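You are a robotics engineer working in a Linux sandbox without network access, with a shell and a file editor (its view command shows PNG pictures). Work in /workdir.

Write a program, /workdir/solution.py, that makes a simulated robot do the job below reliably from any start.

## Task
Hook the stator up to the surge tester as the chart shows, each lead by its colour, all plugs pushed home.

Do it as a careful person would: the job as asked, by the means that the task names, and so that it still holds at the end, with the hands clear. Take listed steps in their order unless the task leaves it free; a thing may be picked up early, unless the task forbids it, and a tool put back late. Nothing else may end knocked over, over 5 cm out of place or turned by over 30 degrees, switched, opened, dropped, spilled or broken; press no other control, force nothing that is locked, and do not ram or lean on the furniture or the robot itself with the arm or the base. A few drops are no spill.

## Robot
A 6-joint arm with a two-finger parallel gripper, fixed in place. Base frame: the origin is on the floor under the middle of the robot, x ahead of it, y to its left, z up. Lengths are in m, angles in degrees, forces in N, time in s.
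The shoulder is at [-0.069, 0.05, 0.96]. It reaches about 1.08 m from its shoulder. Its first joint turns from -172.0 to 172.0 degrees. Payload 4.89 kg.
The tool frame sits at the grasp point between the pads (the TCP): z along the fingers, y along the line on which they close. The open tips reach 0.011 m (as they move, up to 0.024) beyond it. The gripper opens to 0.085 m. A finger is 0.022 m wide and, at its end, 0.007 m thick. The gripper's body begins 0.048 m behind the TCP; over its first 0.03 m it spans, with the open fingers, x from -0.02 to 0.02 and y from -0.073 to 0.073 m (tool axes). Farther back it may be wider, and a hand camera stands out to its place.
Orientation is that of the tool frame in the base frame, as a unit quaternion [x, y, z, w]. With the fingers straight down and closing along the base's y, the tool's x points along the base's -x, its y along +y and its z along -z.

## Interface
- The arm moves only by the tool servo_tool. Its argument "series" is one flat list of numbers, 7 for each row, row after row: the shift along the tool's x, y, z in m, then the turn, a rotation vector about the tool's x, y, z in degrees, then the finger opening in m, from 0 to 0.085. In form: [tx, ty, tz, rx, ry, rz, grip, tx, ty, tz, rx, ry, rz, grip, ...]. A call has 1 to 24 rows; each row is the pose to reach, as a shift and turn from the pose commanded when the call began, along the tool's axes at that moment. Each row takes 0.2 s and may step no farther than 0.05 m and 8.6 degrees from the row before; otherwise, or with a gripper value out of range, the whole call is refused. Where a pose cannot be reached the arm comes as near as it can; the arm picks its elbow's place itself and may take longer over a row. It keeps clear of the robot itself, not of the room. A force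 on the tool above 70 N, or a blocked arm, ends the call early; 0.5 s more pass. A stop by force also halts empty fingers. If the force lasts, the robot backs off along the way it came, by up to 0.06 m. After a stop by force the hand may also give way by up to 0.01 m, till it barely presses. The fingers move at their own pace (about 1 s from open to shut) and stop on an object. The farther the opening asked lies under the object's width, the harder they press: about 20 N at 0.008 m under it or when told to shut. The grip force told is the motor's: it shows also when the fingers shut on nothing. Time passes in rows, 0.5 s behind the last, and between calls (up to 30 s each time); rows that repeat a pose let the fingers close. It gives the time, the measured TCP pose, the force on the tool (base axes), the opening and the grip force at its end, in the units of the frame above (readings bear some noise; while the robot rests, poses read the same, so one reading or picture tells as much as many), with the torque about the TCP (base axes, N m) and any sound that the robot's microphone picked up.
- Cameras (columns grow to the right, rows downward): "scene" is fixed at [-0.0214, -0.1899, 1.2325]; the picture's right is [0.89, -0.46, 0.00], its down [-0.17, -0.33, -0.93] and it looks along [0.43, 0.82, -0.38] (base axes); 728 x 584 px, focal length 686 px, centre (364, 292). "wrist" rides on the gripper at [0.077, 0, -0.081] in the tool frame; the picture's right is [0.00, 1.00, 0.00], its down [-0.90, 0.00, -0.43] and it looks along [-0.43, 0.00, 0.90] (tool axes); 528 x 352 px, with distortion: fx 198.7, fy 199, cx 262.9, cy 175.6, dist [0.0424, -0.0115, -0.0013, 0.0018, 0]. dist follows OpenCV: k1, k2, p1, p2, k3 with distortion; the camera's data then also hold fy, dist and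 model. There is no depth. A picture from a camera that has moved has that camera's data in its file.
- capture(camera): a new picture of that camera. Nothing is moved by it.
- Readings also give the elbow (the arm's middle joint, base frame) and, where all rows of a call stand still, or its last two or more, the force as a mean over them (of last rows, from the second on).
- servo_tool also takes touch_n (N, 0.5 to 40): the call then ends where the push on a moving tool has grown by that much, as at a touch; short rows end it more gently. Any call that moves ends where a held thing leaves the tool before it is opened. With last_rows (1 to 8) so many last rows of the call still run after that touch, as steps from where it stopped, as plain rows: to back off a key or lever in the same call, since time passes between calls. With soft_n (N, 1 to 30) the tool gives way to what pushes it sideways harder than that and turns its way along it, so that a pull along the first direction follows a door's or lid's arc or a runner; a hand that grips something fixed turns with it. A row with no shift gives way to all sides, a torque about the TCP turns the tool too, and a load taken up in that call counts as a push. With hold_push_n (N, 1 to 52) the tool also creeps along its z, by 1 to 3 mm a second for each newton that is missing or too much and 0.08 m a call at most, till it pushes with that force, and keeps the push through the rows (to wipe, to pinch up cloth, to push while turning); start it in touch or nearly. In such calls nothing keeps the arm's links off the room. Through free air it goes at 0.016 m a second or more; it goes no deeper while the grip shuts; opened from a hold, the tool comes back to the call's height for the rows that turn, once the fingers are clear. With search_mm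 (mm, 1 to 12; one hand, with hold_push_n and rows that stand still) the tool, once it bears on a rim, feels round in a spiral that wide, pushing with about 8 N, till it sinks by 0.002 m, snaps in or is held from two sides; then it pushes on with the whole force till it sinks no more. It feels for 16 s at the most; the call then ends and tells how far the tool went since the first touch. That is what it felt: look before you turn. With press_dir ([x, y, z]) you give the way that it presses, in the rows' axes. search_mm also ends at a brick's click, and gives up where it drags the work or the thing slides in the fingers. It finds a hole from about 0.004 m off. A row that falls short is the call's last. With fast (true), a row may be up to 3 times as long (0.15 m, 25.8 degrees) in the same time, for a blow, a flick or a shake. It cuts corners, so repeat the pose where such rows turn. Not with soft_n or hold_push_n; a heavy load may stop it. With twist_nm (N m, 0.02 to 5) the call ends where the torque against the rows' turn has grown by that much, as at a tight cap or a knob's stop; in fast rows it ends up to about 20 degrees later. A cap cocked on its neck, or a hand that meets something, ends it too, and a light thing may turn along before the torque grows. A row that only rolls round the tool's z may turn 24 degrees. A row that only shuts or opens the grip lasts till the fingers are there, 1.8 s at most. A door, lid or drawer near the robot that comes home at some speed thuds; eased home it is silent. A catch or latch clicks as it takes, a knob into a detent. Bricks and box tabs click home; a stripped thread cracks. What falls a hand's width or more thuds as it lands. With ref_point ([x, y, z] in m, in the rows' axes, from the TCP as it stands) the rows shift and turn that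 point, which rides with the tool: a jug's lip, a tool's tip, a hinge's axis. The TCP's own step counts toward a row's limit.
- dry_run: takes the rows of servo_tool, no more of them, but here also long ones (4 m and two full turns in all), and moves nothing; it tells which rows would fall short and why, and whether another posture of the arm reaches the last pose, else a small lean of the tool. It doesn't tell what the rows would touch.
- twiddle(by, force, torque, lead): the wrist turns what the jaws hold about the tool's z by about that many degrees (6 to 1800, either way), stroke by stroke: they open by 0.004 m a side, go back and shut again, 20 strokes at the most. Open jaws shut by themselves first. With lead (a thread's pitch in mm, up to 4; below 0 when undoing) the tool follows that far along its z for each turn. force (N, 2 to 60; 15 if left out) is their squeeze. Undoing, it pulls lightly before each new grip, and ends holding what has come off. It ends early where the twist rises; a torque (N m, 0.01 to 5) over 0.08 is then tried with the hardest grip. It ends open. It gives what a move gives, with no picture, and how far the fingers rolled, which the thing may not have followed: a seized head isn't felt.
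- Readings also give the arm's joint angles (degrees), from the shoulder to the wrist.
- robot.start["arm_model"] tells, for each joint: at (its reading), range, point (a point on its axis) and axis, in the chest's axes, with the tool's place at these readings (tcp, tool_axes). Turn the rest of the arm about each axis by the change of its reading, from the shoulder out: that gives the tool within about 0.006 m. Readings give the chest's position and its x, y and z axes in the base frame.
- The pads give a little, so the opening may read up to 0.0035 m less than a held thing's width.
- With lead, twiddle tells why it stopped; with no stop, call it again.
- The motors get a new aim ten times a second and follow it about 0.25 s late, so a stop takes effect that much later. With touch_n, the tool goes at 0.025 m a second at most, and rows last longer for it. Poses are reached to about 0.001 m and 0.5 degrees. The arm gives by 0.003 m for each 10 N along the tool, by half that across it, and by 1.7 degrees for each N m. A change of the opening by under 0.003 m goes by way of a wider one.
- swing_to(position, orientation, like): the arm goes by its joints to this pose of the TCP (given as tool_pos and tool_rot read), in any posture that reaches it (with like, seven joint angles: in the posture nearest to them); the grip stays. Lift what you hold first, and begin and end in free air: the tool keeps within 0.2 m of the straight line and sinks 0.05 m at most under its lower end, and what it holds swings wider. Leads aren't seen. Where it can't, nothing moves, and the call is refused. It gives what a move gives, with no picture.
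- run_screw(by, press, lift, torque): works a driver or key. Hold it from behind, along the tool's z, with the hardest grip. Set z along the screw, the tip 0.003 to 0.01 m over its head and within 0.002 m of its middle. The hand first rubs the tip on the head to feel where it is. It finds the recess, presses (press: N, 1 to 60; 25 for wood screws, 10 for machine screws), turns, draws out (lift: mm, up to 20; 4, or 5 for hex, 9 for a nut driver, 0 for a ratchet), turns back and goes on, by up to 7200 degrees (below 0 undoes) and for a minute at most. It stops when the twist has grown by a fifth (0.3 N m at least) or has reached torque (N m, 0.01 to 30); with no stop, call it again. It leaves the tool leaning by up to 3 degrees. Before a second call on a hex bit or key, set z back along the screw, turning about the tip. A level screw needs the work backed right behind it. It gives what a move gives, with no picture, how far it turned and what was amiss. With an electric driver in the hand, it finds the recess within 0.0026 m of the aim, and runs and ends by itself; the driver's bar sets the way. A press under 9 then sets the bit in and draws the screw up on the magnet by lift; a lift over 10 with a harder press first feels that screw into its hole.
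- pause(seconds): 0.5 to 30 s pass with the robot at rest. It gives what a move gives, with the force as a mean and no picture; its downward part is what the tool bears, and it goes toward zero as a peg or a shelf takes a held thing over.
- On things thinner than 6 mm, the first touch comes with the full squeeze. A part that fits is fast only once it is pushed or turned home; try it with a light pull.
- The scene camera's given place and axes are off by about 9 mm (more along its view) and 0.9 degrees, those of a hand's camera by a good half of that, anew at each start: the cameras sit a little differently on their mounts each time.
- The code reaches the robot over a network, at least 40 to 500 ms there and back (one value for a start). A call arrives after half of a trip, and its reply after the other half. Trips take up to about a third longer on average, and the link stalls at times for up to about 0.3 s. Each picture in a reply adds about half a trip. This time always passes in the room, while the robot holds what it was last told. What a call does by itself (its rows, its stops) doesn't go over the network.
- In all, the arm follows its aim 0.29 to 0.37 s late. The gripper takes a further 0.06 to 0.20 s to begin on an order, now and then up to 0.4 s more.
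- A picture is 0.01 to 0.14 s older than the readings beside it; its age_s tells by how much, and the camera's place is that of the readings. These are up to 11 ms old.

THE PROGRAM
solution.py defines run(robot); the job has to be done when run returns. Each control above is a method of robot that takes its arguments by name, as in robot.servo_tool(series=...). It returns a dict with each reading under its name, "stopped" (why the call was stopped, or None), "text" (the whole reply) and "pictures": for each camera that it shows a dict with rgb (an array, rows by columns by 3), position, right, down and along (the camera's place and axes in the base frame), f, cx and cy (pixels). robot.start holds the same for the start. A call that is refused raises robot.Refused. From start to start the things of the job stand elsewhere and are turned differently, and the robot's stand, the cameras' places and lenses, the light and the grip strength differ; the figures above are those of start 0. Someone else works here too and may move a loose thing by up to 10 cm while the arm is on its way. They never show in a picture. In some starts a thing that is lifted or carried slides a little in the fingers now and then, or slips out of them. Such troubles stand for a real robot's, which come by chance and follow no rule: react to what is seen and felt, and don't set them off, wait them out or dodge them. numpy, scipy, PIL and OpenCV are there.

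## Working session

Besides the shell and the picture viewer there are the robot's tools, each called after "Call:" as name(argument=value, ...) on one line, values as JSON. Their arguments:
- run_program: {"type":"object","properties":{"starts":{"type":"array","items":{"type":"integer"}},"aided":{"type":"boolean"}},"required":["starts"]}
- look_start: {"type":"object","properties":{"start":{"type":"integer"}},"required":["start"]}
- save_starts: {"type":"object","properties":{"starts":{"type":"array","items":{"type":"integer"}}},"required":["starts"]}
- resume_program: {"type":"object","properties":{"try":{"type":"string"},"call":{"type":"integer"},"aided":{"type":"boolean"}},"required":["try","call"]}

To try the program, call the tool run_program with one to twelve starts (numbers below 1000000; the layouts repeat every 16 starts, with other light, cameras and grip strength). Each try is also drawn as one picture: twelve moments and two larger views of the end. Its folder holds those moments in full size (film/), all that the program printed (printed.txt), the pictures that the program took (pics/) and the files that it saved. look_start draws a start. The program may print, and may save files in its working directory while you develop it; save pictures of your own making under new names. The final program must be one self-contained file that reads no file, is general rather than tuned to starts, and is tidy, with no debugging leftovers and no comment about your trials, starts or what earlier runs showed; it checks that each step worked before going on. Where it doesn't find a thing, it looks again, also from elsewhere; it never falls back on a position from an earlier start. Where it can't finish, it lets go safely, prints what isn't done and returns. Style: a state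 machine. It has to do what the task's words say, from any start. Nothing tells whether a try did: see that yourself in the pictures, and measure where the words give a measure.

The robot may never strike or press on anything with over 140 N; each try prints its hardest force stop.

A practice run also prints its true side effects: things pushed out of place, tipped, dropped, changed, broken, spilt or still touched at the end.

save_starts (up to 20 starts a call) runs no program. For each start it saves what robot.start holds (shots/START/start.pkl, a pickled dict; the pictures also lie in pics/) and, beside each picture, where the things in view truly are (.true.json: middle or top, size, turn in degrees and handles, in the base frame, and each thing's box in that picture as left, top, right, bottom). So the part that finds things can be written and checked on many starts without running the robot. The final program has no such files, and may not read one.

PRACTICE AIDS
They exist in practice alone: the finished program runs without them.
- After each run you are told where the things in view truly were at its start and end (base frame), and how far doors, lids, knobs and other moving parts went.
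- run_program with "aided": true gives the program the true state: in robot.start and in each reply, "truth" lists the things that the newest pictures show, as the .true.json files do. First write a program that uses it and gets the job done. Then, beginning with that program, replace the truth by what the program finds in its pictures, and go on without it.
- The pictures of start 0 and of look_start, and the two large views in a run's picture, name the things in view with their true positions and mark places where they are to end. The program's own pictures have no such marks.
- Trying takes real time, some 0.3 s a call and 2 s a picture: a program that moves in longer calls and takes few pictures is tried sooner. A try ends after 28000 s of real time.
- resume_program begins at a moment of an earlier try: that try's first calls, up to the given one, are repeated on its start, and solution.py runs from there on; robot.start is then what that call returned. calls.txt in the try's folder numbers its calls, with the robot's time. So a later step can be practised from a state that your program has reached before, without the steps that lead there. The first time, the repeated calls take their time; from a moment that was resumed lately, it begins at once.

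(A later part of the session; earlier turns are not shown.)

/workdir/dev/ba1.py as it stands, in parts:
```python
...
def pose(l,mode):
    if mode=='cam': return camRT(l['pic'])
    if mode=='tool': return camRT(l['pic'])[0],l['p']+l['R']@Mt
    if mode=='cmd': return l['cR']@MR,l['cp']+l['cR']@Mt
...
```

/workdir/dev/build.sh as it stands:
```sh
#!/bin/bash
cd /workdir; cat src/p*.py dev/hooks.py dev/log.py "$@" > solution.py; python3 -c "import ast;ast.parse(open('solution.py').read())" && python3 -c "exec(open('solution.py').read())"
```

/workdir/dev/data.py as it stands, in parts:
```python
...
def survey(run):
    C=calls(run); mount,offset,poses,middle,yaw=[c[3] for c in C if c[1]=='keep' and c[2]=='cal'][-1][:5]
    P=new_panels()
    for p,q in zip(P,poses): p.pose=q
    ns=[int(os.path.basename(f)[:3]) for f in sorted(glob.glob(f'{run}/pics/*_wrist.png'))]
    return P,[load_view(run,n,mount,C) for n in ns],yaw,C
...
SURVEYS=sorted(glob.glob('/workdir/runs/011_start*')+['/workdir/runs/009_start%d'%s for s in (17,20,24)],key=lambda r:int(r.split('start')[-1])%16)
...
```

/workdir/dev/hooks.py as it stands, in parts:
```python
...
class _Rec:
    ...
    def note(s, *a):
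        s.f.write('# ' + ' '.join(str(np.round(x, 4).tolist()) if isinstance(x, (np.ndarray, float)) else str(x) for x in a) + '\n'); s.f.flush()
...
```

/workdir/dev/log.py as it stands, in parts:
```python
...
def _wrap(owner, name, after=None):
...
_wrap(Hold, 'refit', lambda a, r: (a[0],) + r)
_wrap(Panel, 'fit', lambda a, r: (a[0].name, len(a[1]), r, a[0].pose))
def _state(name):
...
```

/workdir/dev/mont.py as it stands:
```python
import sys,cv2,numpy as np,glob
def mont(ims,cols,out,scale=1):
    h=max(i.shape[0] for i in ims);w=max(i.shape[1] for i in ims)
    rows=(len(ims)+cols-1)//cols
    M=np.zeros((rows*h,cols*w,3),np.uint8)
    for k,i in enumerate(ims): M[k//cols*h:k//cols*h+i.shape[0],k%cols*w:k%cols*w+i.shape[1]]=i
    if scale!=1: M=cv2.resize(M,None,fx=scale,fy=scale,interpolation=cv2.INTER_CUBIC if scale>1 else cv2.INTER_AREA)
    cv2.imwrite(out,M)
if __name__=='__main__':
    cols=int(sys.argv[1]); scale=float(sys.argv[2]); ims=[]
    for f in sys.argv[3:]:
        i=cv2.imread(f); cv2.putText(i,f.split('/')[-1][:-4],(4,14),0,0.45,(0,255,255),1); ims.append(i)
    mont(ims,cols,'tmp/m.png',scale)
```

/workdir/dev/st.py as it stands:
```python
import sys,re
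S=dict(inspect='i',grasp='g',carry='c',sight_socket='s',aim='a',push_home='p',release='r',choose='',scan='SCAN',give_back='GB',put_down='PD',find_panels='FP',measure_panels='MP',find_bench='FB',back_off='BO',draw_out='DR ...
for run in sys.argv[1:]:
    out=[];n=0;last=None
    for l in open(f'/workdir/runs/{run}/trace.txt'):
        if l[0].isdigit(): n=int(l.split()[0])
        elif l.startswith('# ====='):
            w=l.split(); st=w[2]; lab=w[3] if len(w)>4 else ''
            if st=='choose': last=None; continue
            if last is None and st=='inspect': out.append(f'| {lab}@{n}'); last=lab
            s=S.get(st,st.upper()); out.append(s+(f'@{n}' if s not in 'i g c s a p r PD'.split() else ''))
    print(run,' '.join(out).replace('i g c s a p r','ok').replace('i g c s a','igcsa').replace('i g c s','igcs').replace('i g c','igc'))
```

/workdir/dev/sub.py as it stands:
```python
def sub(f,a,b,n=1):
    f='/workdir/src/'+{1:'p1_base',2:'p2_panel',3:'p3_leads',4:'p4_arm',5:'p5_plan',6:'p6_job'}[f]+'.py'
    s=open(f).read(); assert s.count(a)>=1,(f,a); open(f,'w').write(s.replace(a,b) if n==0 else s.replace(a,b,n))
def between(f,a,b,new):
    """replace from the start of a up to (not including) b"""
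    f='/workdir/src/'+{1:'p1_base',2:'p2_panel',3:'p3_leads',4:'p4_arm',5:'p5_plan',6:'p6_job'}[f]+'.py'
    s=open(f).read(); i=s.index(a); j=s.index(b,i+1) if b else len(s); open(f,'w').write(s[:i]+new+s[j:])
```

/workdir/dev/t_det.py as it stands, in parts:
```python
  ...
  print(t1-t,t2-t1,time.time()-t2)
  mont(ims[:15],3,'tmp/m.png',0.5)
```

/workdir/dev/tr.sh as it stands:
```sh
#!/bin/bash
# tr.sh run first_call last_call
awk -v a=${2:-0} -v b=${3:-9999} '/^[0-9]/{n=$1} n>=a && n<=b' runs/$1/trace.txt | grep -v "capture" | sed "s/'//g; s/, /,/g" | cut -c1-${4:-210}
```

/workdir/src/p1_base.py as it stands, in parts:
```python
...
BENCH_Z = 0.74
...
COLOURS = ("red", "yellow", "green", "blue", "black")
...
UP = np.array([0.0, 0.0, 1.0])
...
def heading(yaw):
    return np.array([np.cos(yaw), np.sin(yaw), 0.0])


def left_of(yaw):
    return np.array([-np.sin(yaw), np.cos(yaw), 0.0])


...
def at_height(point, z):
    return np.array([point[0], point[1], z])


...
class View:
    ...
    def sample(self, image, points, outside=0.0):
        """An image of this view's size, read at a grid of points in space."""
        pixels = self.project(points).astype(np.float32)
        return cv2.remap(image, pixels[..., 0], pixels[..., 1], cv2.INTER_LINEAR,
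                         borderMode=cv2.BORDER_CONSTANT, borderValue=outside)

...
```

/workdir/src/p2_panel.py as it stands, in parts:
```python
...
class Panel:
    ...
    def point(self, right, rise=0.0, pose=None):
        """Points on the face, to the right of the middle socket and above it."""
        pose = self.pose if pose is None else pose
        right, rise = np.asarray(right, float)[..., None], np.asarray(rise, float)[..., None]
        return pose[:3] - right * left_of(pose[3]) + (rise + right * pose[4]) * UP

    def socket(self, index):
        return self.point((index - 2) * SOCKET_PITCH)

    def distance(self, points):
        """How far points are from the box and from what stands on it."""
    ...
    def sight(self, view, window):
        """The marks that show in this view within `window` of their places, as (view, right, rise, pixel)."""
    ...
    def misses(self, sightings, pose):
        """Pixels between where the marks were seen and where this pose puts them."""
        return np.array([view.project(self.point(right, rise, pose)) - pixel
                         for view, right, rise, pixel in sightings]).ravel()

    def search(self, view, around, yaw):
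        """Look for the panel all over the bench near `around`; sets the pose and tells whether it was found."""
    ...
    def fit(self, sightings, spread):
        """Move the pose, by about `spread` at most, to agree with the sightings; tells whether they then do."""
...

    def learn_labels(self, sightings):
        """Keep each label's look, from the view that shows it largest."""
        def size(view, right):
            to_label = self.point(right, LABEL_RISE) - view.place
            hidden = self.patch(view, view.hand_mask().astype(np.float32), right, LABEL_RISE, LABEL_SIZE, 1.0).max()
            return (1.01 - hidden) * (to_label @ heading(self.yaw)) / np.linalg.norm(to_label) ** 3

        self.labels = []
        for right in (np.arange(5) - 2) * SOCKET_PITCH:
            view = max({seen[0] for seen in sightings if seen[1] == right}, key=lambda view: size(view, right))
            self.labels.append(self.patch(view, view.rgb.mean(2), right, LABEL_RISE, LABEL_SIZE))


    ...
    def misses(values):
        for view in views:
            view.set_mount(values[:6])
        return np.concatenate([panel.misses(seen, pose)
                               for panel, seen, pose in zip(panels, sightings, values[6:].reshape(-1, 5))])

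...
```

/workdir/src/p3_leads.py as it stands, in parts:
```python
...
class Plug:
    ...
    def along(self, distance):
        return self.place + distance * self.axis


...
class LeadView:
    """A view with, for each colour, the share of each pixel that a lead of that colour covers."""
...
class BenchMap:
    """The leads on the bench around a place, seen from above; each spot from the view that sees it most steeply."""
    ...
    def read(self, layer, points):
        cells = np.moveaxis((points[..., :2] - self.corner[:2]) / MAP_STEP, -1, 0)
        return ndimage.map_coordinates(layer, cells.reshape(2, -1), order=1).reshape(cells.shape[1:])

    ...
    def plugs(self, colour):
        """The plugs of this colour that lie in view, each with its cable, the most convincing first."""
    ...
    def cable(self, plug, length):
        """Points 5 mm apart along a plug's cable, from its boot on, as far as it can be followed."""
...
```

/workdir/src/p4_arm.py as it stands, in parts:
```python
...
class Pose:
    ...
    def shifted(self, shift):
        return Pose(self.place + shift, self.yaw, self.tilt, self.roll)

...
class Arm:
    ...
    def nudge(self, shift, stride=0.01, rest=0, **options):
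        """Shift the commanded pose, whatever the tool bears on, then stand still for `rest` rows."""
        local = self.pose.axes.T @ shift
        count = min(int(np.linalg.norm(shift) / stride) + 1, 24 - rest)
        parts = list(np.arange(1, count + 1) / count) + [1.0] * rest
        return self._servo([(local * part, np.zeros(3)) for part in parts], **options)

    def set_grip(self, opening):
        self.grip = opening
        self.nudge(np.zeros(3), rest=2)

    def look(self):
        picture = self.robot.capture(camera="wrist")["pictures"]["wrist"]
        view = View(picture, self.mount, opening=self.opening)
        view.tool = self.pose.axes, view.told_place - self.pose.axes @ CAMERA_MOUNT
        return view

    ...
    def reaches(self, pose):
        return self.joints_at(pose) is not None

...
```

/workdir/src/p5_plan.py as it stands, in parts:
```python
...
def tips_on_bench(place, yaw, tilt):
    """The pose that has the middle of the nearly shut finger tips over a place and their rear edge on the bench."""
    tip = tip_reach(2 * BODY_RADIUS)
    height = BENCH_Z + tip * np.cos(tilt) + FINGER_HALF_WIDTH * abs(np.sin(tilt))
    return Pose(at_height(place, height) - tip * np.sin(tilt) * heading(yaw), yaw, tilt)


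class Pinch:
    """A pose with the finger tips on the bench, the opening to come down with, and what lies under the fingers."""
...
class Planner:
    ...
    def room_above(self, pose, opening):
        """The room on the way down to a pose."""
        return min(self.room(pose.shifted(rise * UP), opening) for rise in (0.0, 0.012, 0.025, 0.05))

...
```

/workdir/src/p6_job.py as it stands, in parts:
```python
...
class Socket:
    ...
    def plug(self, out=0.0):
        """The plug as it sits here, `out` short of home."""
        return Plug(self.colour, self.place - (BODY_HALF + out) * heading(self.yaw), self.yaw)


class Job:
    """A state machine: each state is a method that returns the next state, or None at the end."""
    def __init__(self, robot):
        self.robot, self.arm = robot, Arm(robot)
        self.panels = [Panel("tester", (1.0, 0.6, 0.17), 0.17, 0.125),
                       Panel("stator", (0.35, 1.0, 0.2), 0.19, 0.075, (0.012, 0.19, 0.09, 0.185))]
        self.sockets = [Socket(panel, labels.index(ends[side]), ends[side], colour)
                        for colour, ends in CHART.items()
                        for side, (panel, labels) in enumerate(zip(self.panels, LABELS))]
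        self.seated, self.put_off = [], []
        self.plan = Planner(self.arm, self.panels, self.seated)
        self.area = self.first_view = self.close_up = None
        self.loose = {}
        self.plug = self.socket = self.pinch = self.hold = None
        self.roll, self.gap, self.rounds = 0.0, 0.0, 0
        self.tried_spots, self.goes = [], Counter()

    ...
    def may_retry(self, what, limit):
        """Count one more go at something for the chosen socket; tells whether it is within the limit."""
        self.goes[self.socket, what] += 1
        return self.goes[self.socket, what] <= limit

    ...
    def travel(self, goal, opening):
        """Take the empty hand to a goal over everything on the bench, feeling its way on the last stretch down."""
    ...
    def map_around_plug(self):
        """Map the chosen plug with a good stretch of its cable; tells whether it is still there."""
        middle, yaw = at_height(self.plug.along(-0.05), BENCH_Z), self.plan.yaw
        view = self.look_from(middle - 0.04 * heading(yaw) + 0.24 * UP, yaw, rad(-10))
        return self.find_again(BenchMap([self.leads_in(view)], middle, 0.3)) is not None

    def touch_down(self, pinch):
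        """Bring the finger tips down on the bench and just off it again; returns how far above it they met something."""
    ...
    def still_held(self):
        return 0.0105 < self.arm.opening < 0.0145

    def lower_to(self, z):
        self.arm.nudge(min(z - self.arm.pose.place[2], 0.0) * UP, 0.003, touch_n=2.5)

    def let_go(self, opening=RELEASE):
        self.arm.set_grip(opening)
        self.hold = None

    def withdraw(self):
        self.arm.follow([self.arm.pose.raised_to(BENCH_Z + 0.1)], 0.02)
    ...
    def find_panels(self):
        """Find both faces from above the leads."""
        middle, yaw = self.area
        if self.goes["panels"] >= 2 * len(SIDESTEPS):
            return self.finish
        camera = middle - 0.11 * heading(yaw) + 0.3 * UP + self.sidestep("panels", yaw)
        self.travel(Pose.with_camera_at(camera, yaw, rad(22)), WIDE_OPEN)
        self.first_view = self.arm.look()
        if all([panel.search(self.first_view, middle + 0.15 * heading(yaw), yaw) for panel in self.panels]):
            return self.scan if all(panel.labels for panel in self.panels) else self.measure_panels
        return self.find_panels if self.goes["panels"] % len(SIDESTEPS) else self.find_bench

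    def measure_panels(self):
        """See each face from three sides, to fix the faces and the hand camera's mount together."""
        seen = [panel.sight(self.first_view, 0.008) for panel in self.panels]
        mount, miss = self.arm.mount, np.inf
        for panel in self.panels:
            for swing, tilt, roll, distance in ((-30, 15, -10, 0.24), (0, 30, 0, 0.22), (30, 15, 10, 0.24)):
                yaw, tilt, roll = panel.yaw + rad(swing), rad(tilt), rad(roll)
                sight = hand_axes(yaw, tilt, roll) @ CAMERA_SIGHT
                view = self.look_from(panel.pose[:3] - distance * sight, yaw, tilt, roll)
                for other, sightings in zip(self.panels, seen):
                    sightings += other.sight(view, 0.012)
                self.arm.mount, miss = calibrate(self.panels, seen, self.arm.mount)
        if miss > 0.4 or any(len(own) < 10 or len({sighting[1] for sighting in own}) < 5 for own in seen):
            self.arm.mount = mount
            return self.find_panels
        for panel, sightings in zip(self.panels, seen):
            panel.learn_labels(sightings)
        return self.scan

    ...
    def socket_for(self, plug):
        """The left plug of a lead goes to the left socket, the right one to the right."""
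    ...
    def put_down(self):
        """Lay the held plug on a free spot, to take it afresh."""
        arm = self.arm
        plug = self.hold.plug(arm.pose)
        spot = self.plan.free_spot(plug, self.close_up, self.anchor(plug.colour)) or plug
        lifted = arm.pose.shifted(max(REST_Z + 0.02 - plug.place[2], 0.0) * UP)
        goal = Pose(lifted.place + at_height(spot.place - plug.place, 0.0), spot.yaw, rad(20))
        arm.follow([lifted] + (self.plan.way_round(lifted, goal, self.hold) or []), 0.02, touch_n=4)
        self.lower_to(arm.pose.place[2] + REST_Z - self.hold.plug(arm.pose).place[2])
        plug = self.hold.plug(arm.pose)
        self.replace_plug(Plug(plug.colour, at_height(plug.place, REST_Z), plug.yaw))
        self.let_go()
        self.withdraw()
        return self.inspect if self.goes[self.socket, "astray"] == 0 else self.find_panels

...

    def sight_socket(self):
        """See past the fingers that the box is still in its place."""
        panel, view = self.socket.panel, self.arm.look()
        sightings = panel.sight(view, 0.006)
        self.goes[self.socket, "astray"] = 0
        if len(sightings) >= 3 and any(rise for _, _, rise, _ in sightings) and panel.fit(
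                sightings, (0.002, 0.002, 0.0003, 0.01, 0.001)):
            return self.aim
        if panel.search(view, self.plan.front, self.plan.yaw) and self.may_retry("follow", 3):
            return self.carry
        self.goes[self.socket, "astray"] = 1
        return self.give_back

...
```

```bash
cd /workdir && PYTHONPATH=dev python3 - <<'E'
from sub import *
between(6,'    def sight_socket','    def aim','''    def sight_socket(self):
        """See past the fingers that the box is still in its place, and follow it if it is not."""
        panel = self.socket.panel
        if panel.is_in_place(view := self.arm.look()):
            return self.aim
        if self.may_retry("follow", 3) and panel.search(view, self.plan.front, self.plan.yaw):
            return self.carry
        self.astray = True
        return self.give_back

''')
sub(6,'return self.inspect if self.goes[self.socket, "astray"] == 0 else self.find_panels','return self.find_panels if self.astray else self.inspect')
sub(6,'self.roll, self.gap, self.rounds = 0.0, 0.0, 0','self.roll, self.rounds, self.astray = 0.0, 0, False')
sub(6,'''            return self.scan if all(panel.labels''','''            self.astray, self.goes["panels"] = False, 0
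            return self.scan if all(panel.labels''')
sub(6,'''        if miss > 0.4 or any(len(own) < 10 or len({sighting[1] for sighting in own}) < 5 for own in seen):
            self.arm.mount = mount
            return self.find_panels
''','''        if miss > 0.4 or any(len(own) < 10 or len({sighting[1] for sighting in own}) < 5 for own in seen):
            self.arm.mount = mount
            return self.find_panels if self.may_retry("measure", 4) else self.finish
''')
sub(2,'''    def learn_labels''','''    def is_in_place(self, view):
        """Whether the view shows the panel where it was, or so near that the pose could be put right."""
        sightings = self.sight(view, 0.009)
        if not any(rise for _, _, rise, _ in sightings):
            return False
        if np.median(np.linalg.norm(self.misses(sightings, self.pose).reshape(-1, 2), axis=1)) < 0.8:
            return True
        return len(sightings) >= 3 and self.fit(sightings, (0.003, 0.003, 0.002, 0.02, 0.005))

    def learn_labels''')
s=open('/workdir/dev/log.py').read()
s=s.replace("_wrap(Panel, 'fit'","_wrap(Panel, 'is_in_place')\n_wrap(globals(), 'fit_lying_plug', None) if 0 else 0\n_wrap(Panel, 'fit'")
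open('/workdir/dev/log.py','w').write(s)
E
cat > dev/e5.py <<'E'
class Exp(Job):
    def choose(self):
        if self.goes['exp']: return self.finish
        pair = sorted(self.loose['black'], key=lambda p: p.place @ left_of(self.plan.yaw))
        self.plug = pair[END(self)]; self.socket = self.socket_for(self.plug)
        return self.inspect
    def carry(self):
        arm = self.arm; self.goes['exp'] = 1
        arm.nudge(0.012 * UP)
        out = -heading(self.panels[1].yaw)
        for i in range(18):
            ok = arm.nudge(0.01 * out, 0.005, touch_n=12)
            if np.linalg.norm(arm.force) > 22 or not self.still_held(): break
        self.robot.note('pulled'); arm.look()
        self.lower_to(BENCH_Z + 0.027); self.let_go(); self.withdraw()
        return self.find_panels
END = lambda job: 0 if np.array(job.robot.start['pictures']['scene']['position']).sum() * 1e4 % 2 < 1 else 1
_JOB = Exp
E
python3 - <<'E'
import pickle,numpy as np
for s in (1,17,33): print(s, np.array(pickle.load(open(f'/workdir/shots/{s}/start.pkl','rb'))['pictures']['scene']['position']).sum()*1e4%2)
E
dev/build.sh dev/e5.py; python3 -c "import solution"
```

```text
1 1.999999999999595
17 9.094947017729282e-13
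33 0.9999999999998295
```

```bash
cd /workdir && sed -i 's/^END = .*/END = lambda job: int(round(np.array(job.robot.start["pictures"]["scene"]["position"]).sum() * 1e4)) % 2/' dev/e5.py && dev/build.sh dev/e5.py
```

```text
(no output)
```

Call:
run_program(starts=[17,33])

```text
start 17: the program ran to its end; ended at 247 s after 128 calls; force stops 0; side effects: none; picture: runs/016_start17/film.png
truly, at the start (base frame, m): red test lead middle [0.312, -0.536, 0.743]; red test plug middle [0.494, -0.353, 0.746], turned -42.0 degrees; red test plug middle [0.129, -0.718, 0.746], turned -40.0 degrees; yellow test lead middle [0.327, -0.688, 0.743]; yellow test plug middle [0.468, -0.472, 0.746], turned -39.0 degrees; yellow test plug middle [0.195, -0.91, 0.746], turned 148.0 degrees; blue test lead middle [0.264, -0.526, 0.743]; blue test plug middle [0.439, -0.337, 0.746], turned -41.0 degrees; blue test plug middle [0.087, -0.714, 0.746], turned 128.0 degrees; black test lead middle [0.387, -0.695, 0.743]; black test plug middle [0.521, -0.474, 0.746], turned -29.0 degrees; black test plug middle [0.253, -0.915, 0.746], turned 0.0 degrees; green test lead middle [0.361, -0.534, 0.743]; green test plug middle [0.541, -0.349, 0.746], turned -42.0 degrees; green test plug middle [0.18, -0.718, 0.746], turned 123.0 degrees
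truly, at the end (base frame, m): red test lead middle [0.312, -0.536, 0.743]; red test plug middle [0.494, -0.353, 0.746], turned -42.0 degrees; red test plug middle [0.129, -0.718, 0.746], turned -40.0 degrees; yellow test lead middle [0.327, -0.688, 0.743]; yellow test plug middle [0.195, -0.91, 0.746], turned 149.0 degrees; blue test lead middle [0.264, -0.526, 0.743]; blue test plug middle [0.087, -0.714, 0.746], turned 128.0 degrees; black test lead middle [0.386, -0.694, 0.743]; black test plug middle [0.226, -0.894, 0.746], turned -53.0 degrees; green test lead middle [0.361, -0.534, 0.743]; green test plug middle [0.541, -0.349, 0.746], turned -42.0 degrees; green test plug middle [0.18, -0.718, 0.746], turned 123.0 degrees; stator contact block middle [0.404, -0.765, 0.833], turned -135.0 degrees; small rotor middle [0.095, -0.909, 0.807], turned -135.0 degrees; stator frame middle [0.169, -0.983, 0.77], turned -135.0 degrees; fan cowl middle [-0.007, -0.884, 0.755], turned -135.0 degrees
Not done: red plug in A, red plug in U, yellow plug in B, yellow plug in V, blue plug in C, blue plug in W, black plug in SENSE, black plug in TH, green plug in EARTH, green plug in FRAME
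0 seated; {'scan': 1, 'inspect': 295, 'draw_out': 15, 'postpone': 293} pushes 0 last finish

start 33: the program ran to its end; ended at 119 s after 73 calls; force stops 0; side effects: none; picture: runs/016_start33/film.png
truly, at the start (base frame, m): red test lead middle [0.312, -0.536, 0.743]; red test plug middle [0.494, -0.353, 0.746], turned -42.0 degrees; red test plug middle [0.129, -0.718, 0.746], turned -40.0 degrees; yellow test lead middle [0.327, -0.688, 0.743]; yellow test plug middle [0.468, -0.472, 0.746], turned -39.0 degrees; yellow test plug middle [0.195, -0.91, 0.746], turned 148.0 degrees; blue test lead middle [0.264, -0.526, 0.743]; blue test plug middle [0.439, -0.337, 0.746], turned -41.0 degrees; blue test plug middle [0.087, -0.714, 0.746], turned 128.0 degrees; black test lead middle [0.387, -0.695, 0.743]; black test plug middle [0.521, -0.474, 0.746], turned -29.0 degrees; black test plug middle [0.253, -0.915, 0.746], turned 0.0 degrees; green test lead middle [0.361, -0.534, 0.743]; green test plug middle [0.541, -0.349, 0.746], turned -42.0 degrees; green test plug middle [0.18, -0.718, 0.746], turned 123.0 degrees
truly, at the end (base frame, m): red test lead middle [0.312, -0.536, 0.743]; red test plug middle [0.494, -0.353, 0.746], turned -42.0 degrees; red test plug middle [0.129, -0.718, 0.746], turned -40.0 degrees; yellow test lead middle [0.328, -0.689, 0.743]; yellow test plug middle [0.468, -0.473, 0.747], turned 136.0 degrees; yellow test plug middle [0.196, -0.91, 0.747], turned -28.0 degrees; blue test lead middle [0.264, -0.526, 0.743]; blue test plug middle [0.439, -0.337, 0.746], turned -41.0 degrees; blue test plug middle [0.087, -0.714, 0.746], turned 128.0 degrees; black test lead middle [0.371, -0.687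, 0.744]; black test plug middle [0.456, -0.444, 0.75], turned -29.0 degrees; black test plug middle [0.253, -0.915, 0.747], turned 140.0 degrees; green test lead middle [0.361, -0.534, 0.743]; green test plug middle [0.54, -0.35, 0.747], turned -5.0 degrees; green test plug middle [0.18, -0.718, 0.747], turned -29.0 degrees; surge tester middle [0.592, -0.617, 0.803], turned -135.0 degrees
Not done: red plug in A, red plug in U, yellow plug in B, yellow plug in V, blue plug in C, blue plug in W, black plug in SENSE, black plug in TH, green plug in EARTH, green plug in FRAME
0 seated; {'scan': 2, 'inspect': 2, 'draw_out': 1} pushes 0 last finish
```

```bash
cd /workdir; python3 dev/st.py 016_start17 016_start33; for r in 016_start17 016_start33; do grep -B22 "pulled" runs/$r/trace.txt | grep "^[0-9]" | sed 's/, /,/g; s/{.touch_n.: 12}//; s/{.stopped.*/STOP/' | cut -d' ' -f1,4- | cut -c1-80; grep "fit ->" runs/$r/trace.txt | grep stator; done
```

```text
016_start17 FB@0 FP@0 MP@3 SCAN@17 | TH@23 i DRAW@27 i i DRAW@46 POST@49 i DRAW@52 POST@55 i DRAW@58 POST@61 i DRAW@64 POST@67 i DRAW@70 POST@73 i DRAW@76 POST@79 i DRAW@82 POST@85 i DRAW@88 POST@91 i DRAW@94 POST@97 i DRAW@100 POST@103 i DRAW@106 POST@109 i DRAW@112 POST@115 i DRAW@118 POST@121 i DRAW@124 POST@127 i POST@127 i POST@127 i POST@127 i POST@127 i POST@127 i POST@127 i POST@127 i POST@127 i POST@127 i POST@127 i POST@127 i POST@127 i POST@127 i POST@127 i POST@127 i POST@127 i POST@127 i POST@127 i POST@127 i POST@127 i POST@127 i POST@127 i POST@127 i POST@127 i POST@127 i POST@127 i POST@127 i POST@127 i POST@127 i POST@127 i POST@127 i POST@127 i POST@127 i POST@127 i POST@127 i POST@127 i POST@127 i POST@127 i POST@127 i POST@127 i POST@127 i POST@127 i POST@127 i POST@127 i POST@127 i POST@127 i POST@127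 i POST@127 i POST@127 i POST@127 i POST@127 i POST@127 i POST@127 i POST@127 i POST@127 i POST@127 i POST@127 i POST@127 i POST@127 i POST@127 i POST@127 i POST@127 i POST@127 i POST@127 i POST@127 i POST@127 i POST@127 i POST@127 i POST@127 i POST@127 i POST@127 i POST@127 i POST@127 i POST@127 i POST@127 i POST@127 i POST@127 i POST@127 i POST@127 i POST@127 i POST@127 i POST@127 i POST@127 i POST@127 i POST@127 i POST@127 i POST@127 i POST@127 i POST@127 i POST@127 i POST@127 i POST@127 i POST@127 i POST@127 i POST@127 i POST@127 i POST@127 i POST@127 i POST@127 i POST@127 i POST@127 i POST@127 i POST@127 i POST@127 i POST@127 i POST@127 i POST@127 i POST@127 i POST@127 i POST@127 i POST@127 i POST@127 i POST@127 i POST@127 i POST@127 i POST@127 i POST@127 i POST@127 i POST@127 i POST@127 i POST@127 i POST@127 i POST@127 i POST@127 i POST@127 i POST@127 i POST@127 i POST@127 i POST@127 i POST@127 i POST@127 i POST@127 i POST@127 i POST@127 i POST@127 i POST@127 i POST@127 i POST@127 i POST@127 i POST@127 i POST@127 i POST@127 i POST@127 i POST@127 i POST@127 i POST@127 i POST@127 i POST@127 i POST@127 i POST@127 i POST@127 i POST@127 i POST@127 i POST@127 i POST@127 i POST@127 i POST@127 i POST@127 i POST@127 i POST@127 i POST@127 i POST@127 i POST@127 i POST@127 i POST@127 i POST@127 i POST@127 i POST@127 i POST@127 i POST@127 i POST@127 i POST@127 i POST@127 i POST@127 i POST@127 i POST@127 i POST@127 i POST@127 i POST@127 i POST@127 i POST@127 i POST@127 i POST@127 i POST@127 i POST@127 i POST@127 i POST@127 i POST@127 i POST@127 i POST@127 i POST@127 i POST@127 i POST@127 i POST@127 i POST@127 i POST@127 i POST@127 i POST@127 i POST@127 i POST@127 i POST@127 i POST@127 i POST@127 i POST@127 i POST@127 i POST@127 i POST@127 i POST@127 i POST@127 i POST@127 i POST@127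 i POST@127 i POST@127 i POST@127 i POST@127 i POST@127 i POST@127 i POST@127 i POST@127 i POST@127 i POST@127 i POST@127 i POST@127 i POST@127 i POST@127 i POST@127 i POST@127 i POST@127 i POST@127 i POST@127 i POST@127 i POST@127 i POST@127 i POST@127 i POST@127 i POST@127 i POST@127 i POST@127 i POST@127 i POST@127 i POST@127 i POST@127 i POST@127 i POST@127 i POST@127 i POST@127 i POST@127 i POST@127 i POST@127 i POST@127 i POST@127 i POST@127 i POST@127 i POST@127 i POST@127 i POST@127 i POST@127 i POST@127 i POST@127 i POST@127 i POST@127 i POST@127 i POST@127 i POST@127 i POST@127 i POST@127 i POST@127 i POST@127 i POST@127 i POST@127 i POST@127 i POST@127 i POST@127 i POST@127 i POST@127 i POST@127 i POST@127 i POST@127 i POST@127 FINISH@127
016_start33 FB@0 FP@0 MP@3 SCAN@18 | SENSE@24 i DRAW@27 i g FP@63 SCAN@66 FINISH@72
# fit -> [stator, 5, True, [0.3333, -0.6977, 0.7906, -0.7745, 0.002]]
44
45  p[0.5006,-0.4767,0.8168] F[0.0,0.7,0.7] w0.0203 g0.2 
46
47 {'touch_n': 4} p[0.5035,-0.4758,0.7885] F[0.2,-0.3,-0.4] w0.024 g0.0 
48 {'touch_n': 4} p[0.5021,-0.4769,0.7888] F[-0.1,0.1,-0.1] w0.024 g0.1 
49 {'touch_n': 3} p[0.501,-0.4759,0.7712] F[-0.1,0.6,0.2] w0.024 g0.1 
50 {'touch_n': 2} p[0.5015,-0.4771,0.7663] F[0.1,-0.6,0.0] w0.024 g0.2 STOP
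51  p[0.5016,-0.4768,0.7674] F[0.7,1.3,-0.7] w0.024 g0.1 
52  p[0.5016,-0.4768,0.7674] F[-0.1,0.0,0.0] w0.0126 g38.5 
53  p[0.5014,-0.4769,0.7795] F[0.5,-0.3,-0.4] w0.0126 g39.6 
54  p[0.4937,-0.4707,0.7798] F[-1.4,-1.3,-0.7] w0.0126 g39.0 
55  p[0.4869,-0.4648,0.78] F[-2.4,-6.5,-1.0] w0.0126 g39.3 
56  p[0.4785,-0.4584,0.7796] F[-5.3,-9.9,-0.9] w0.0126 g38.8 
57  p[0.471,-0.4535,0.7801] F[-6.9,-14.0,-1.7] w0.0126 g38.8 
58  p[0.4636,-0.4484,0.7811] F[-8.8,-18.9,-1.8] w0.0126 g38.1 
59  p[0.4566,-0.4444,0.7813] F[-7.4,-25.3,-3.2] w0.0126 g39.1 
# fit -> [stator, 5, True, [0.3336, -0.6969, 0.7899, -0.7799, 0.0011]]
# fit -> [stator, 10, True, [0.3369, -0.698, 0.7853, -0.776, 0.001]]
```

```bash
cd /workdir && python3 - <<'E'
s=open('dev/st.py').read()
s=s.replace("    print(run,' '.join(out)","    out=out[:400]\n    print(run,(' '.join(out)").replace("'igc'))","'igc'))[:900])")
open('dev/st.py','w').write(s)
E
cat > dev/e5.py <<'E'
class Exp(Job):
    def choose(self):
        if self.goes['exp']: return self.finish
        self.goes['exp'] = 1
        pair = sorted(self.loose['black'], key=lambda p: p.place @ left_of(self.plan.yaw))
        self.plug = pair[END(self)]; self.socket = self.socket_for(self.plug)
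        return self.inspect if END(self) else self.reverse
    def reverse(self):
        self.map_around_plug(); plug = self.plug
        pinch = Pinch(tips_on_bench(plug.along(-0.002), plug.yaw + np.pi, 0.0), 0.028, 0)
        self.robot.note('room', self.plan.room_above(pinch.pose, 0.028), self.arm.reaches(pinch.pose))
        self.travel(pinch.pose.shifted(0.05 * UP), 0.028); self.touch_down(pinch); self.arm.set_grip(0.0)
        return self.carry
    def carry(self):
        arm = self.arm
        arm.nudge(0.012 * UP)
        out = -heading(self.panels[1].yaw)
        for i in range(40):
            F = at_height(arm.force, 0); T = np.linalg.norm(F)
            if END(self): d = out if T < 5 else -F / T
            else:
                d = out if i < 16 else left_of(self.panels[1].yaw) + 0.5 * out
                if T > 8:
                    u = -F / T; t = d - (d @ u) * u
                    d = t + u * np.clip((45 - T) / 40, -0.5, 0.6)
            ok = arm.nudge(0.008 * d, 0.004, touch_n=14)
            if np.linalg.norm(arm.force) > 58 or not self.still_held(): break
        self.robot.note('pulled'); arm.look()
        self.let_go(); self.withdraw()
        return self.find_panels
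    def scan(self):
        return self.finish if self.goes['exp'] else Job.scan(self)
END = lambda job: int(round(np.array(job.robot.start["pictures"]["scene"]["position"]).sum() * 1e4)) % 2
_JOB = Exp
E
dev/build.sh dev/e5.py
```

```text
(no output)
```

Call:
run_program(starts=[17,33])

```text
start 17: the program ran to its end; ended at 63 s after 39 calls; force stops 0; side effects: none; picture: runs/017_start17/film.png
truly, at the start (base frame, m): red test lead middle [0.312, -0.536, 0.743]; red test plug middle [0.494, -0.353, 0.746], turned -42.0 degrees; red test plug middle [0.129, -0.718, 0.746], turned -40.0 degrees; yellow test lead middle [0.327, -0.688, 0.743]; yellow test plug middle [0.468, -0.472, 0.746], turned -39.0 degrees; yellow test plug middle [0.195, -0.91, 0.746], turned 148.0 degrees; blue test lead middle [0.264, -0.526, 0.743]; blue test plug middle [0.439, -0.337, 0.746], turned -41.0 degrees; blue test plug middle [0.087, -0.714, 0.746], turned 128.0 degrees; black test lead middle [0.387, -0.695, 0.743]; black test plug middle [0.521, -0.474, 0.746], turned -29.0 degrees; black test plug middle [0.253, -0.915, 0.746], turned 0.0 degrees; green test lead middle [0.361, -0.534, 0.743]; green test plug middle [0.541, -0.349, 0.746], turned -42.0 degrees; green test plug middle [0.18, -0.718, 0.746], turned 123.0 degrees
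truly, at the end (base frame, m): red test lead middle [0.312, -0.536, 0.743]; red test plug middle [0.494, -0.353, 0.746], turned -42.0 degrees; red test plug middle [0.129, -0.718, 0.746], turned -40.0 degrees; yellow test lead middle [0.327, -0.688, 0.743]; yellow test plug middle [0.468, -0.472, 0.746], turned -39.0 degrees; yellow test plug middle [0.195, -0.91, 0.746], turned 148.0 degrees; blue test lead middle [0.264, -0.526, 0.743]; blue test plug middle [0.439, -0.337, 0.746], turned -41.0 degrees; blue test plug middle [0.087, -0.714, 0.746], turned 128.0 degrees; black test lead middle [0.387, -0.695, 0.743]; black test plug middle [0.521, -0.474, 0.746], turned -29.0 degrees; black test plug middle [0.253, -0.915, 0.746], turned 0.0 degrees; green test lead middle [0.361, -0.534, 0.743]; green test plug middle [0.541, -0.349, 0.746], turned -42.0 degrees; green test plug middle [0.18, -0.718, 0.746], turned 123.0 degrees; stator contact block middle [0.404, -0.765, 0.833], turned -135.0 degrees
Not done: red plug in A, red plug in U, yellow plug in B, yellow plug in V, blue plug in C, blue plug in W, black plug in SENSE, black plug in TH, green plug in EARTH, green plug in FRAME
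0 seated; {'scan': 1} pushes 0 last finish

start 33: the program ran to its end; ended at 112 s after 71 calls; force stops 0; side effects: none; picture: runs/017_start33/film.png
truly, at the start (base frame, m): red test lead middle [0.312, -0.536, 0.743]; red test plug middle [0.494, -0.353, 0.746], turned -42.0 degrees; red test plug middle [0.129, -0.718, 0.746], turned -40.0 degrees; yellow test lead middle [0.327, -0.688, 0.743]; yellow test plug middle [0.468, -0.472, 0.746], turned -39.0 degrees; yellow test plug middle [0.195, -0.91, 0.746], turned 148.0 degrees; blue test lead middle [0.264, -0.526, 0.743]; blue test plug middle [0.439, -0.337, 0.746], turned -41.0 degrees; blue test plug middle [0.087, -0.714, 0.746], turned 128.0 degrees; black test lead middle [0.387, -0.695, 0.743]; black test plug middle [0.521, -0.474, 0.746], turned -29.0 degrees; black test plug middle [0.253, -0.915, 0.746], turned 0.0 degrees; green test lead middle [0.361, -0.534, 0.743]; green test plug middle [0.541, -0.349, 0.746], turned -42.0 degrees; green test plug middle [0.18, -0.718, 0.746], turned 123.0 degrees
truly, at the end (base frame, m): red test lead middle [0.312, -0.536, 0.743]; red test plug middle [0.494, -0.353, 0.746], turned -42.0 degrees; red test plug middle [0.129, -0.718, 0.746], turned -40.0 degrees; yellow test lead middle [0.325, -0.687, 0.743]; yellow test plug middle [0.441, -0.458, 0.75], turned 100.0 degrees; yellow test plug middle [0.196, -0.91, 0.747], turned 113.0 degrees; blue test lead middle [0.264, -0.526, 0.743]; blue test plug middle [0.439, -0.337, 0.746], turned -41.0 degrees; blue test plug middle [0.087, -0.714, 0.746], turned 128.0 degrees; black test lead middle [0.391, -0.695, 0.743]; black test plug middle [0.565, -0.508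, 0.747], turned -55.0 degrees; black test plug middle [0.253, -0.913, 0.747], turned -29.0 degrees; green test lead middle [0.361, -0.534, 0.743]; green test plug middle [0.541, -0.349, 0.746], turned -43.0 degrees; green test plug middle [0.18, -0.718, 0.746], turned 129.0 degrees; stator contact block middle [0.404, -0.765, 0.833], turned -135.0 degrees
Not done: red plug in A, red plug in U, yellow plug in B, yellow plug in V, blue plug in C, blue plug in W, black plug in SENSE, black plug in TH, green plug in EARTH, green plug in FRAME
0 seated; {'scan': 1, 'inspect': 2, 'draw_out': 1} pushes 0 last finish
```

```bash
cd /workdir; for r in 017_start17 017_start33; do grep "room" runs/$r/trace.txt; grep -B42 "pulled" runs/$r/trace.txt | grep "^[0-9].*touch_n.: 14" | sed 's/, /,/g; s/{.touch_n.: 14}//; s/{.stopped.*/STOP/' | awk '{printf "%s %s %s %s| ", $4,$5,$6,$8} END {print ""}' | sed 's/p\[//g; s/0\.\([0-9][0-9][0-9]\)[0-9]\?,/.\1,/g; s/,0.7[0-9]*\]//g; s/w0.0/w/g'; grep "fit ->" runs/$r/trace.txt | grep stator; done
```

```text
# room 0.0446 False
.249,-.895,0.8381] F[0.7,-1.0,-0.5] w | 
# fit -> [stator, 5, True, [0.3336, -0.698, 0.7901, -0.7749, 0.0022]]
# fit -> [stator, 10, True, [0.3375, -0.6971, 0.7846, -0.7788, 0.0017]]
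.494,-.471 F[-0.3,-0.4,-0.3] w127 | .489,-.466 F[-1.3,-4.7,-1.3] w127 | .483,-.461 F[-3.5,-8.9,-1.3] w127 | .484,-.458 F[-6.5,-16.2,-2.4] w127 | .487,-.454 F[-8.4,-26.2,-2.4] w127 | .488,-.448 F[-9.8,-29.4,-2.6] w127 | .487,-.445 F[-8.0,-16.0,-1.5] w127 STOP| .490,-.441 F[-12.2,-25.5,-3.6] w127 | .493,-.436 F[-13.9,-27.8,-2.1] w127 | .497,-.428 F[-6.8,-12.0 w112 | .501,-.418 F[0.0,0.4,-0.3] w STOP| 
# fit -> [stator, 5, True, [0.3336, -0.6969, 0.7898, -0.7801, 0.0012]]
# fit -> [stator, 10, True, [0.3371, -0.6972, 0.785, -0.7806, 0.0022]]
```

```bash
cd /workdir && cat > tmp/b.py <<'E'
import sys; sys.path.insert(0,'dev')
from data import *
ims=[]
for run in SURVEYS:
    P,V,yaw,C=survey(run); L=int(run.split('start')[-1])%16
    print(L,[round((p.pose[2]-0.78)*1000,1) for p in P],end='; ')
    if L not in (0,1,2,4,10,11,13,8): continue
    front=at_height(np.mean([p.pose[:3] for p in P],0),BENCH_Z+0.003)
    a,r=np.meshgrid(np.arange(0.17,-0.2,-0.0015),np.arange(-0.3,0.43,0.0015),indexing='ij')
    g=front+a[...,None]*heading(yaw)-r[...,None]*left_of(yaw)
    v=V[1]; im=np.clip(v.sample(v.rgb,g)[...,::-1]*1.3,0,255).astype(np.uint8).copy()
    for p in P:
        c=np.array([p.point(x)+d*heading(p.yaw) for x,d in((-.11,0),(.11,0),(.11,p.blocks[0][1]),(-.11,p.blocks[0][1]))])-front
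        px=np.column_stack([(-c@left_of(yaw)+0.3)/0.0015,(0.17-c@heading(yaw))/0.0015])
        cv2.polylines(im,[np.round(px).astype(np.int32)],True,(255,0,255),1)
    cv2.putText(im,str(L),(5,20),0,0.7,(0,255,255),2); ims.append(im)
mont(ims,3,'tmp/m.png',1)
E
python3 tmp/b.py
```

```text
0 [np.float64(-0.5), np.float64(-0.1)]; 1 [np.float64(-0.6), np.float64(4.4)]; 2 [np.float64(-0.6), np.float64(3.0)]; 3 [np.float64(-0.2), np.float64(0.0)]; 4 [np.float64(-0.2), np.float64(-0.0)]; 5 [np.float64(-0.6), np.float64(-0.3)]; 6 [np.float64(0.0), np.float64(0.3)]; 7 [np.float64(-0.6), np.float64(0.0)]; 8 [np.float64(-0.7), np.float64(-0.8)]; 9 [np.float64(-0.3), np.float64(0.3)]; 10 [np.float64(-0.1), np.float64(4.4)]; 11 [np.float64(1.8), np.float64(-0.8)]; 12 [np.float64(0.3), np.float64(0.7)]; 13 [np.float64(-0.6), np.float64(0.1)]; 14 [np.float64(0.0), np.float64(0.6)]; 
```

View /workdir/tmp/m.png

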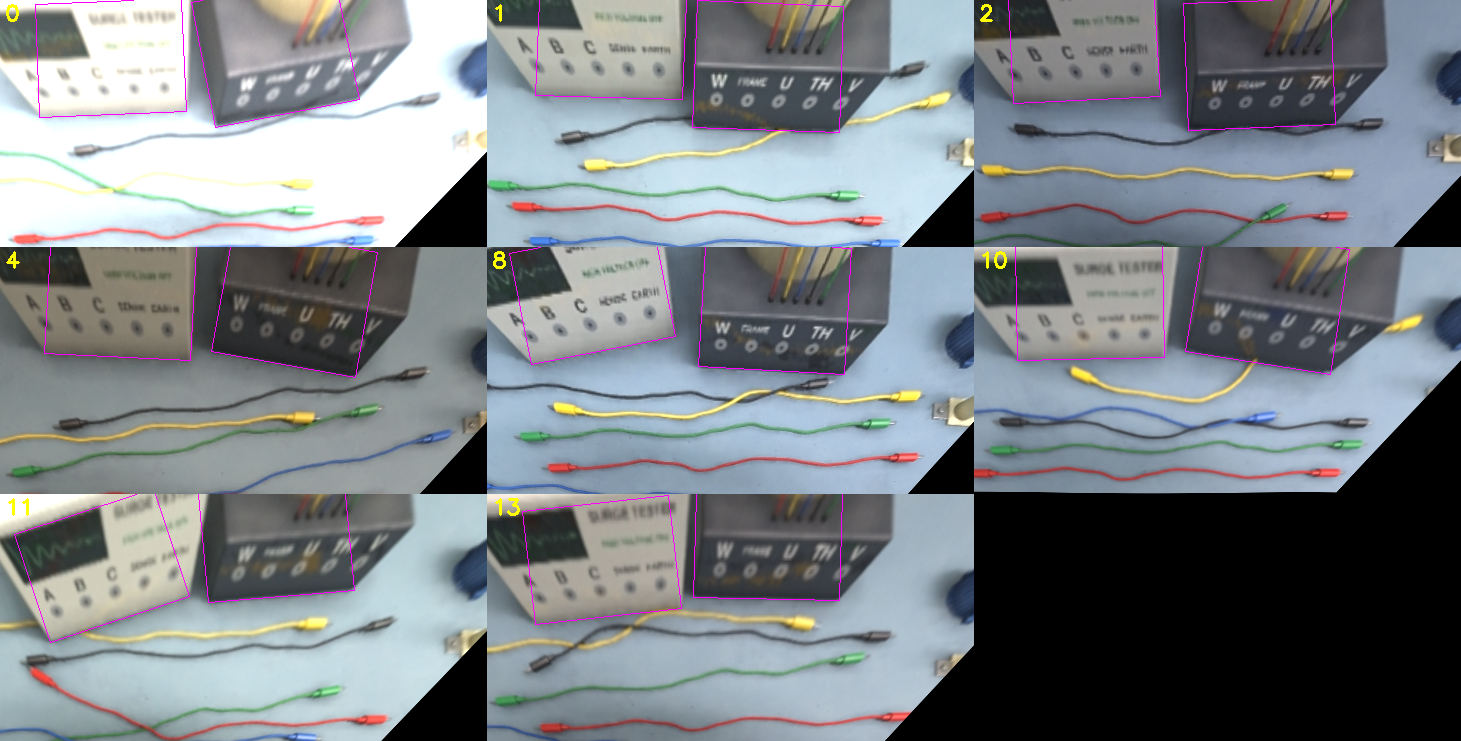

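```bash
cd /workdir && dev/tr.sh 015_start36 87 108 140 | grep -v loose | sed -n 5,22p; cat > tmp/b.py <<'E'
import sys; sys.path.insert(0,'dev')
from data import *
for run in SURVEYS:
    P,V,yaw,C=survey(run); L=int(run.split('start')[-1])%16
    front=at_height(np.mean([p.pose[:3] for p in P],0),BENCH_Z)
    ch=BenchMap([LeadView(v,P) for v in V[-3:]],front-0.1*heading(yaw),0.52)
    out=[]
    for c in COLOURS:
        for pl in ch.plugs(c)[:2]:
            D=np.array([p.distance(pl.cable) for p in P]); k=D.min(1).argmin(); d=D[k]
            if d.min()<0.016:
                i=np.argmax(d<max(d.min()+0.002,0.006)); e=pl.cable[i]-P[k].pose[:3]
                out.append(f'{c} {P[k].name} n{len(d)} i{i} min{d.min()*1e3:.0f} end{d[-1]*1e3:.0f} a{e@heading(P[k].yaw)*1e3:.0f} l{e@left_of(P[k].yaw)*1e3:.0f}')
    print(L,[(round((p.pose[2]-0.78)*1000,1).item(),round(p.pose[4]*110,1).item()) for p in P],' | '.join(out))
E
python3 tmp/b.py
```

```text
90 t171.0 r1 {touch_n: 8} p[0.6908,-0.3872,0.8869] F[0.1,0.6,0.4] w0.0853 g0.0 
# replace_plug -> yellow@[0.6706,-0.4356,0.7465] y270.1 p-0.0 c65
# cable_pinch -> pinch P[0.6716,-0.3928,0.766] y-90 t10 w14 cr0.01
# free_spot -> yellow@[0.6406,-0.4757,0.7465] y295.1 p0.0
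92 t172.5 r1  p[0.6909,-0.3872,0.8997] F[0.1,-0.9,0.0] w0.0853 g0.2 
93 t176.0 r14  p[0.6703,-0.3939,0.9001] F[0.0,0.2,0.3] w0.0134 g0.0 
94 t180.1 r3 {touch_n: 8} p[0.6711,-0.3934,0.8163] F[-0.2,-0.6,-0.3] w0.0134 g0.0 
95 t181.9 r2 {touch_n: 4} p[0.6701,-0.3934,0.7881] F[0.7,0.8,-0.9] w0.0134 g0.1 
96 t182.7 r1 {touch_n: 4} p[0.6711,-0.3939,0.7881] F[-0.6,0.2,0.3] w0.0134 g0.1 
97 t184.2 r4 {touch_n: 3} p[0.6715,-0.3932,0.7718] F[-0.8,0.0,0.5] w0.0134 g0.0 
98 t186.4 r8 {touch_n: 2} p[0.6719,-0.3934,0.7659] F[-0.1,0.2,1.1] w0.0134 g0.1 {stopped: stopped in row 8: the force on the tool changed by
99 t187.3 r1  p[0.6719,-0.3931,0.7668] F[-0.1,0.3,-0.7] w0.0134 g0.1 
# touch_down -> -0.0003
100 t189.1 r3  p[0.6719,-0.3931,0.7669] F[0.0,0.1,0.2] w0.0031 g39.2 
101 t193.0 r9 {touch_n: 5} p[0.6234,-0.4368,0.7811] F[0.7,0.9,0.1] w0.0031 g38.7 
# replace_plug -> yellow@[0.6406,-0.4757,0.7465] y295.1 p0.0
102 t194.7 r5 {touch_n: 2.5} p[0.6241,-0.4365,0.7678] F[0.5,0.4,1.2] w0.0031 g38.8 
103 t196.4 r3  p[0.6239,-0.4368,0.7673] F[1.5,0.6,0.6] w0.0143 g0.0 
0 [(-0.5, 0.2), (-0.1, -0.1)] black stator n90 i54 min7 end50 a-9 l16 | black stator n90 i31 min7 end149 a-9 l-28
1 [(-0.6, -0.1), (4.4, 0.2)] yellow stator n53 i50 min5 end5 a-6 l-13 | yellow stator n24 i23 min6 end6 a12 l-116 | black stator n32 i31 min4 end4 a12 l114 | black stator n17 i16 min5 end5 a59 l-115
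2 [(-0.6, -0.0), (3.0, 0.0)] black stator n28 i5 min4 end5 a-4 l-110 | black stator n55 i50 min5 end6 a-6 l83
3 [(-0.2, 0.2), (0.0, -0.0)] 
4 [(-0.2, -0.0), (-0.0, -0.0)] 
5 [(-0.6, 0.1), (-0.3, 0.2)] black stator n90 i32 min7 end157 a-8 l-15 | black stator n90 i55 min7 end40 a-8 l21
6 [(0.0, 0.1), (0.3, 0.0)] 
7 [(-0.6, 0.2), (0.0, 0.1)] 
8 [(-0.7, 0.1), (-0.8, 0.1)] 
9 [(-0.3, 0.0), (0.3, -0.0)] 
10 [(-0.1, 0.2), (4.4, -0.0)] yellow stator n52 i51 min4 end4 a-4 l9 | yellow stator n17 i16 min6 end6 a39 l-116
11 [(1.8, -0.1), (-0.8, 0.1)] yellow tester n65 i64 min6 end6 a-6 l56 | yellow tester n16 i15 min9 end9 a31 l119
12 [(0.3, 0.1), (0.7, 0.2)] 
13 [(-0.6, 0.2), (0.1, -0.1)] yellow tester n90 i52 min7 end134 a-7 l-58 | yellow tester n90 i31 min6 end67 a-8 l-110
14 [(0.0, 0.3), (0.6, -0.1)] 
```

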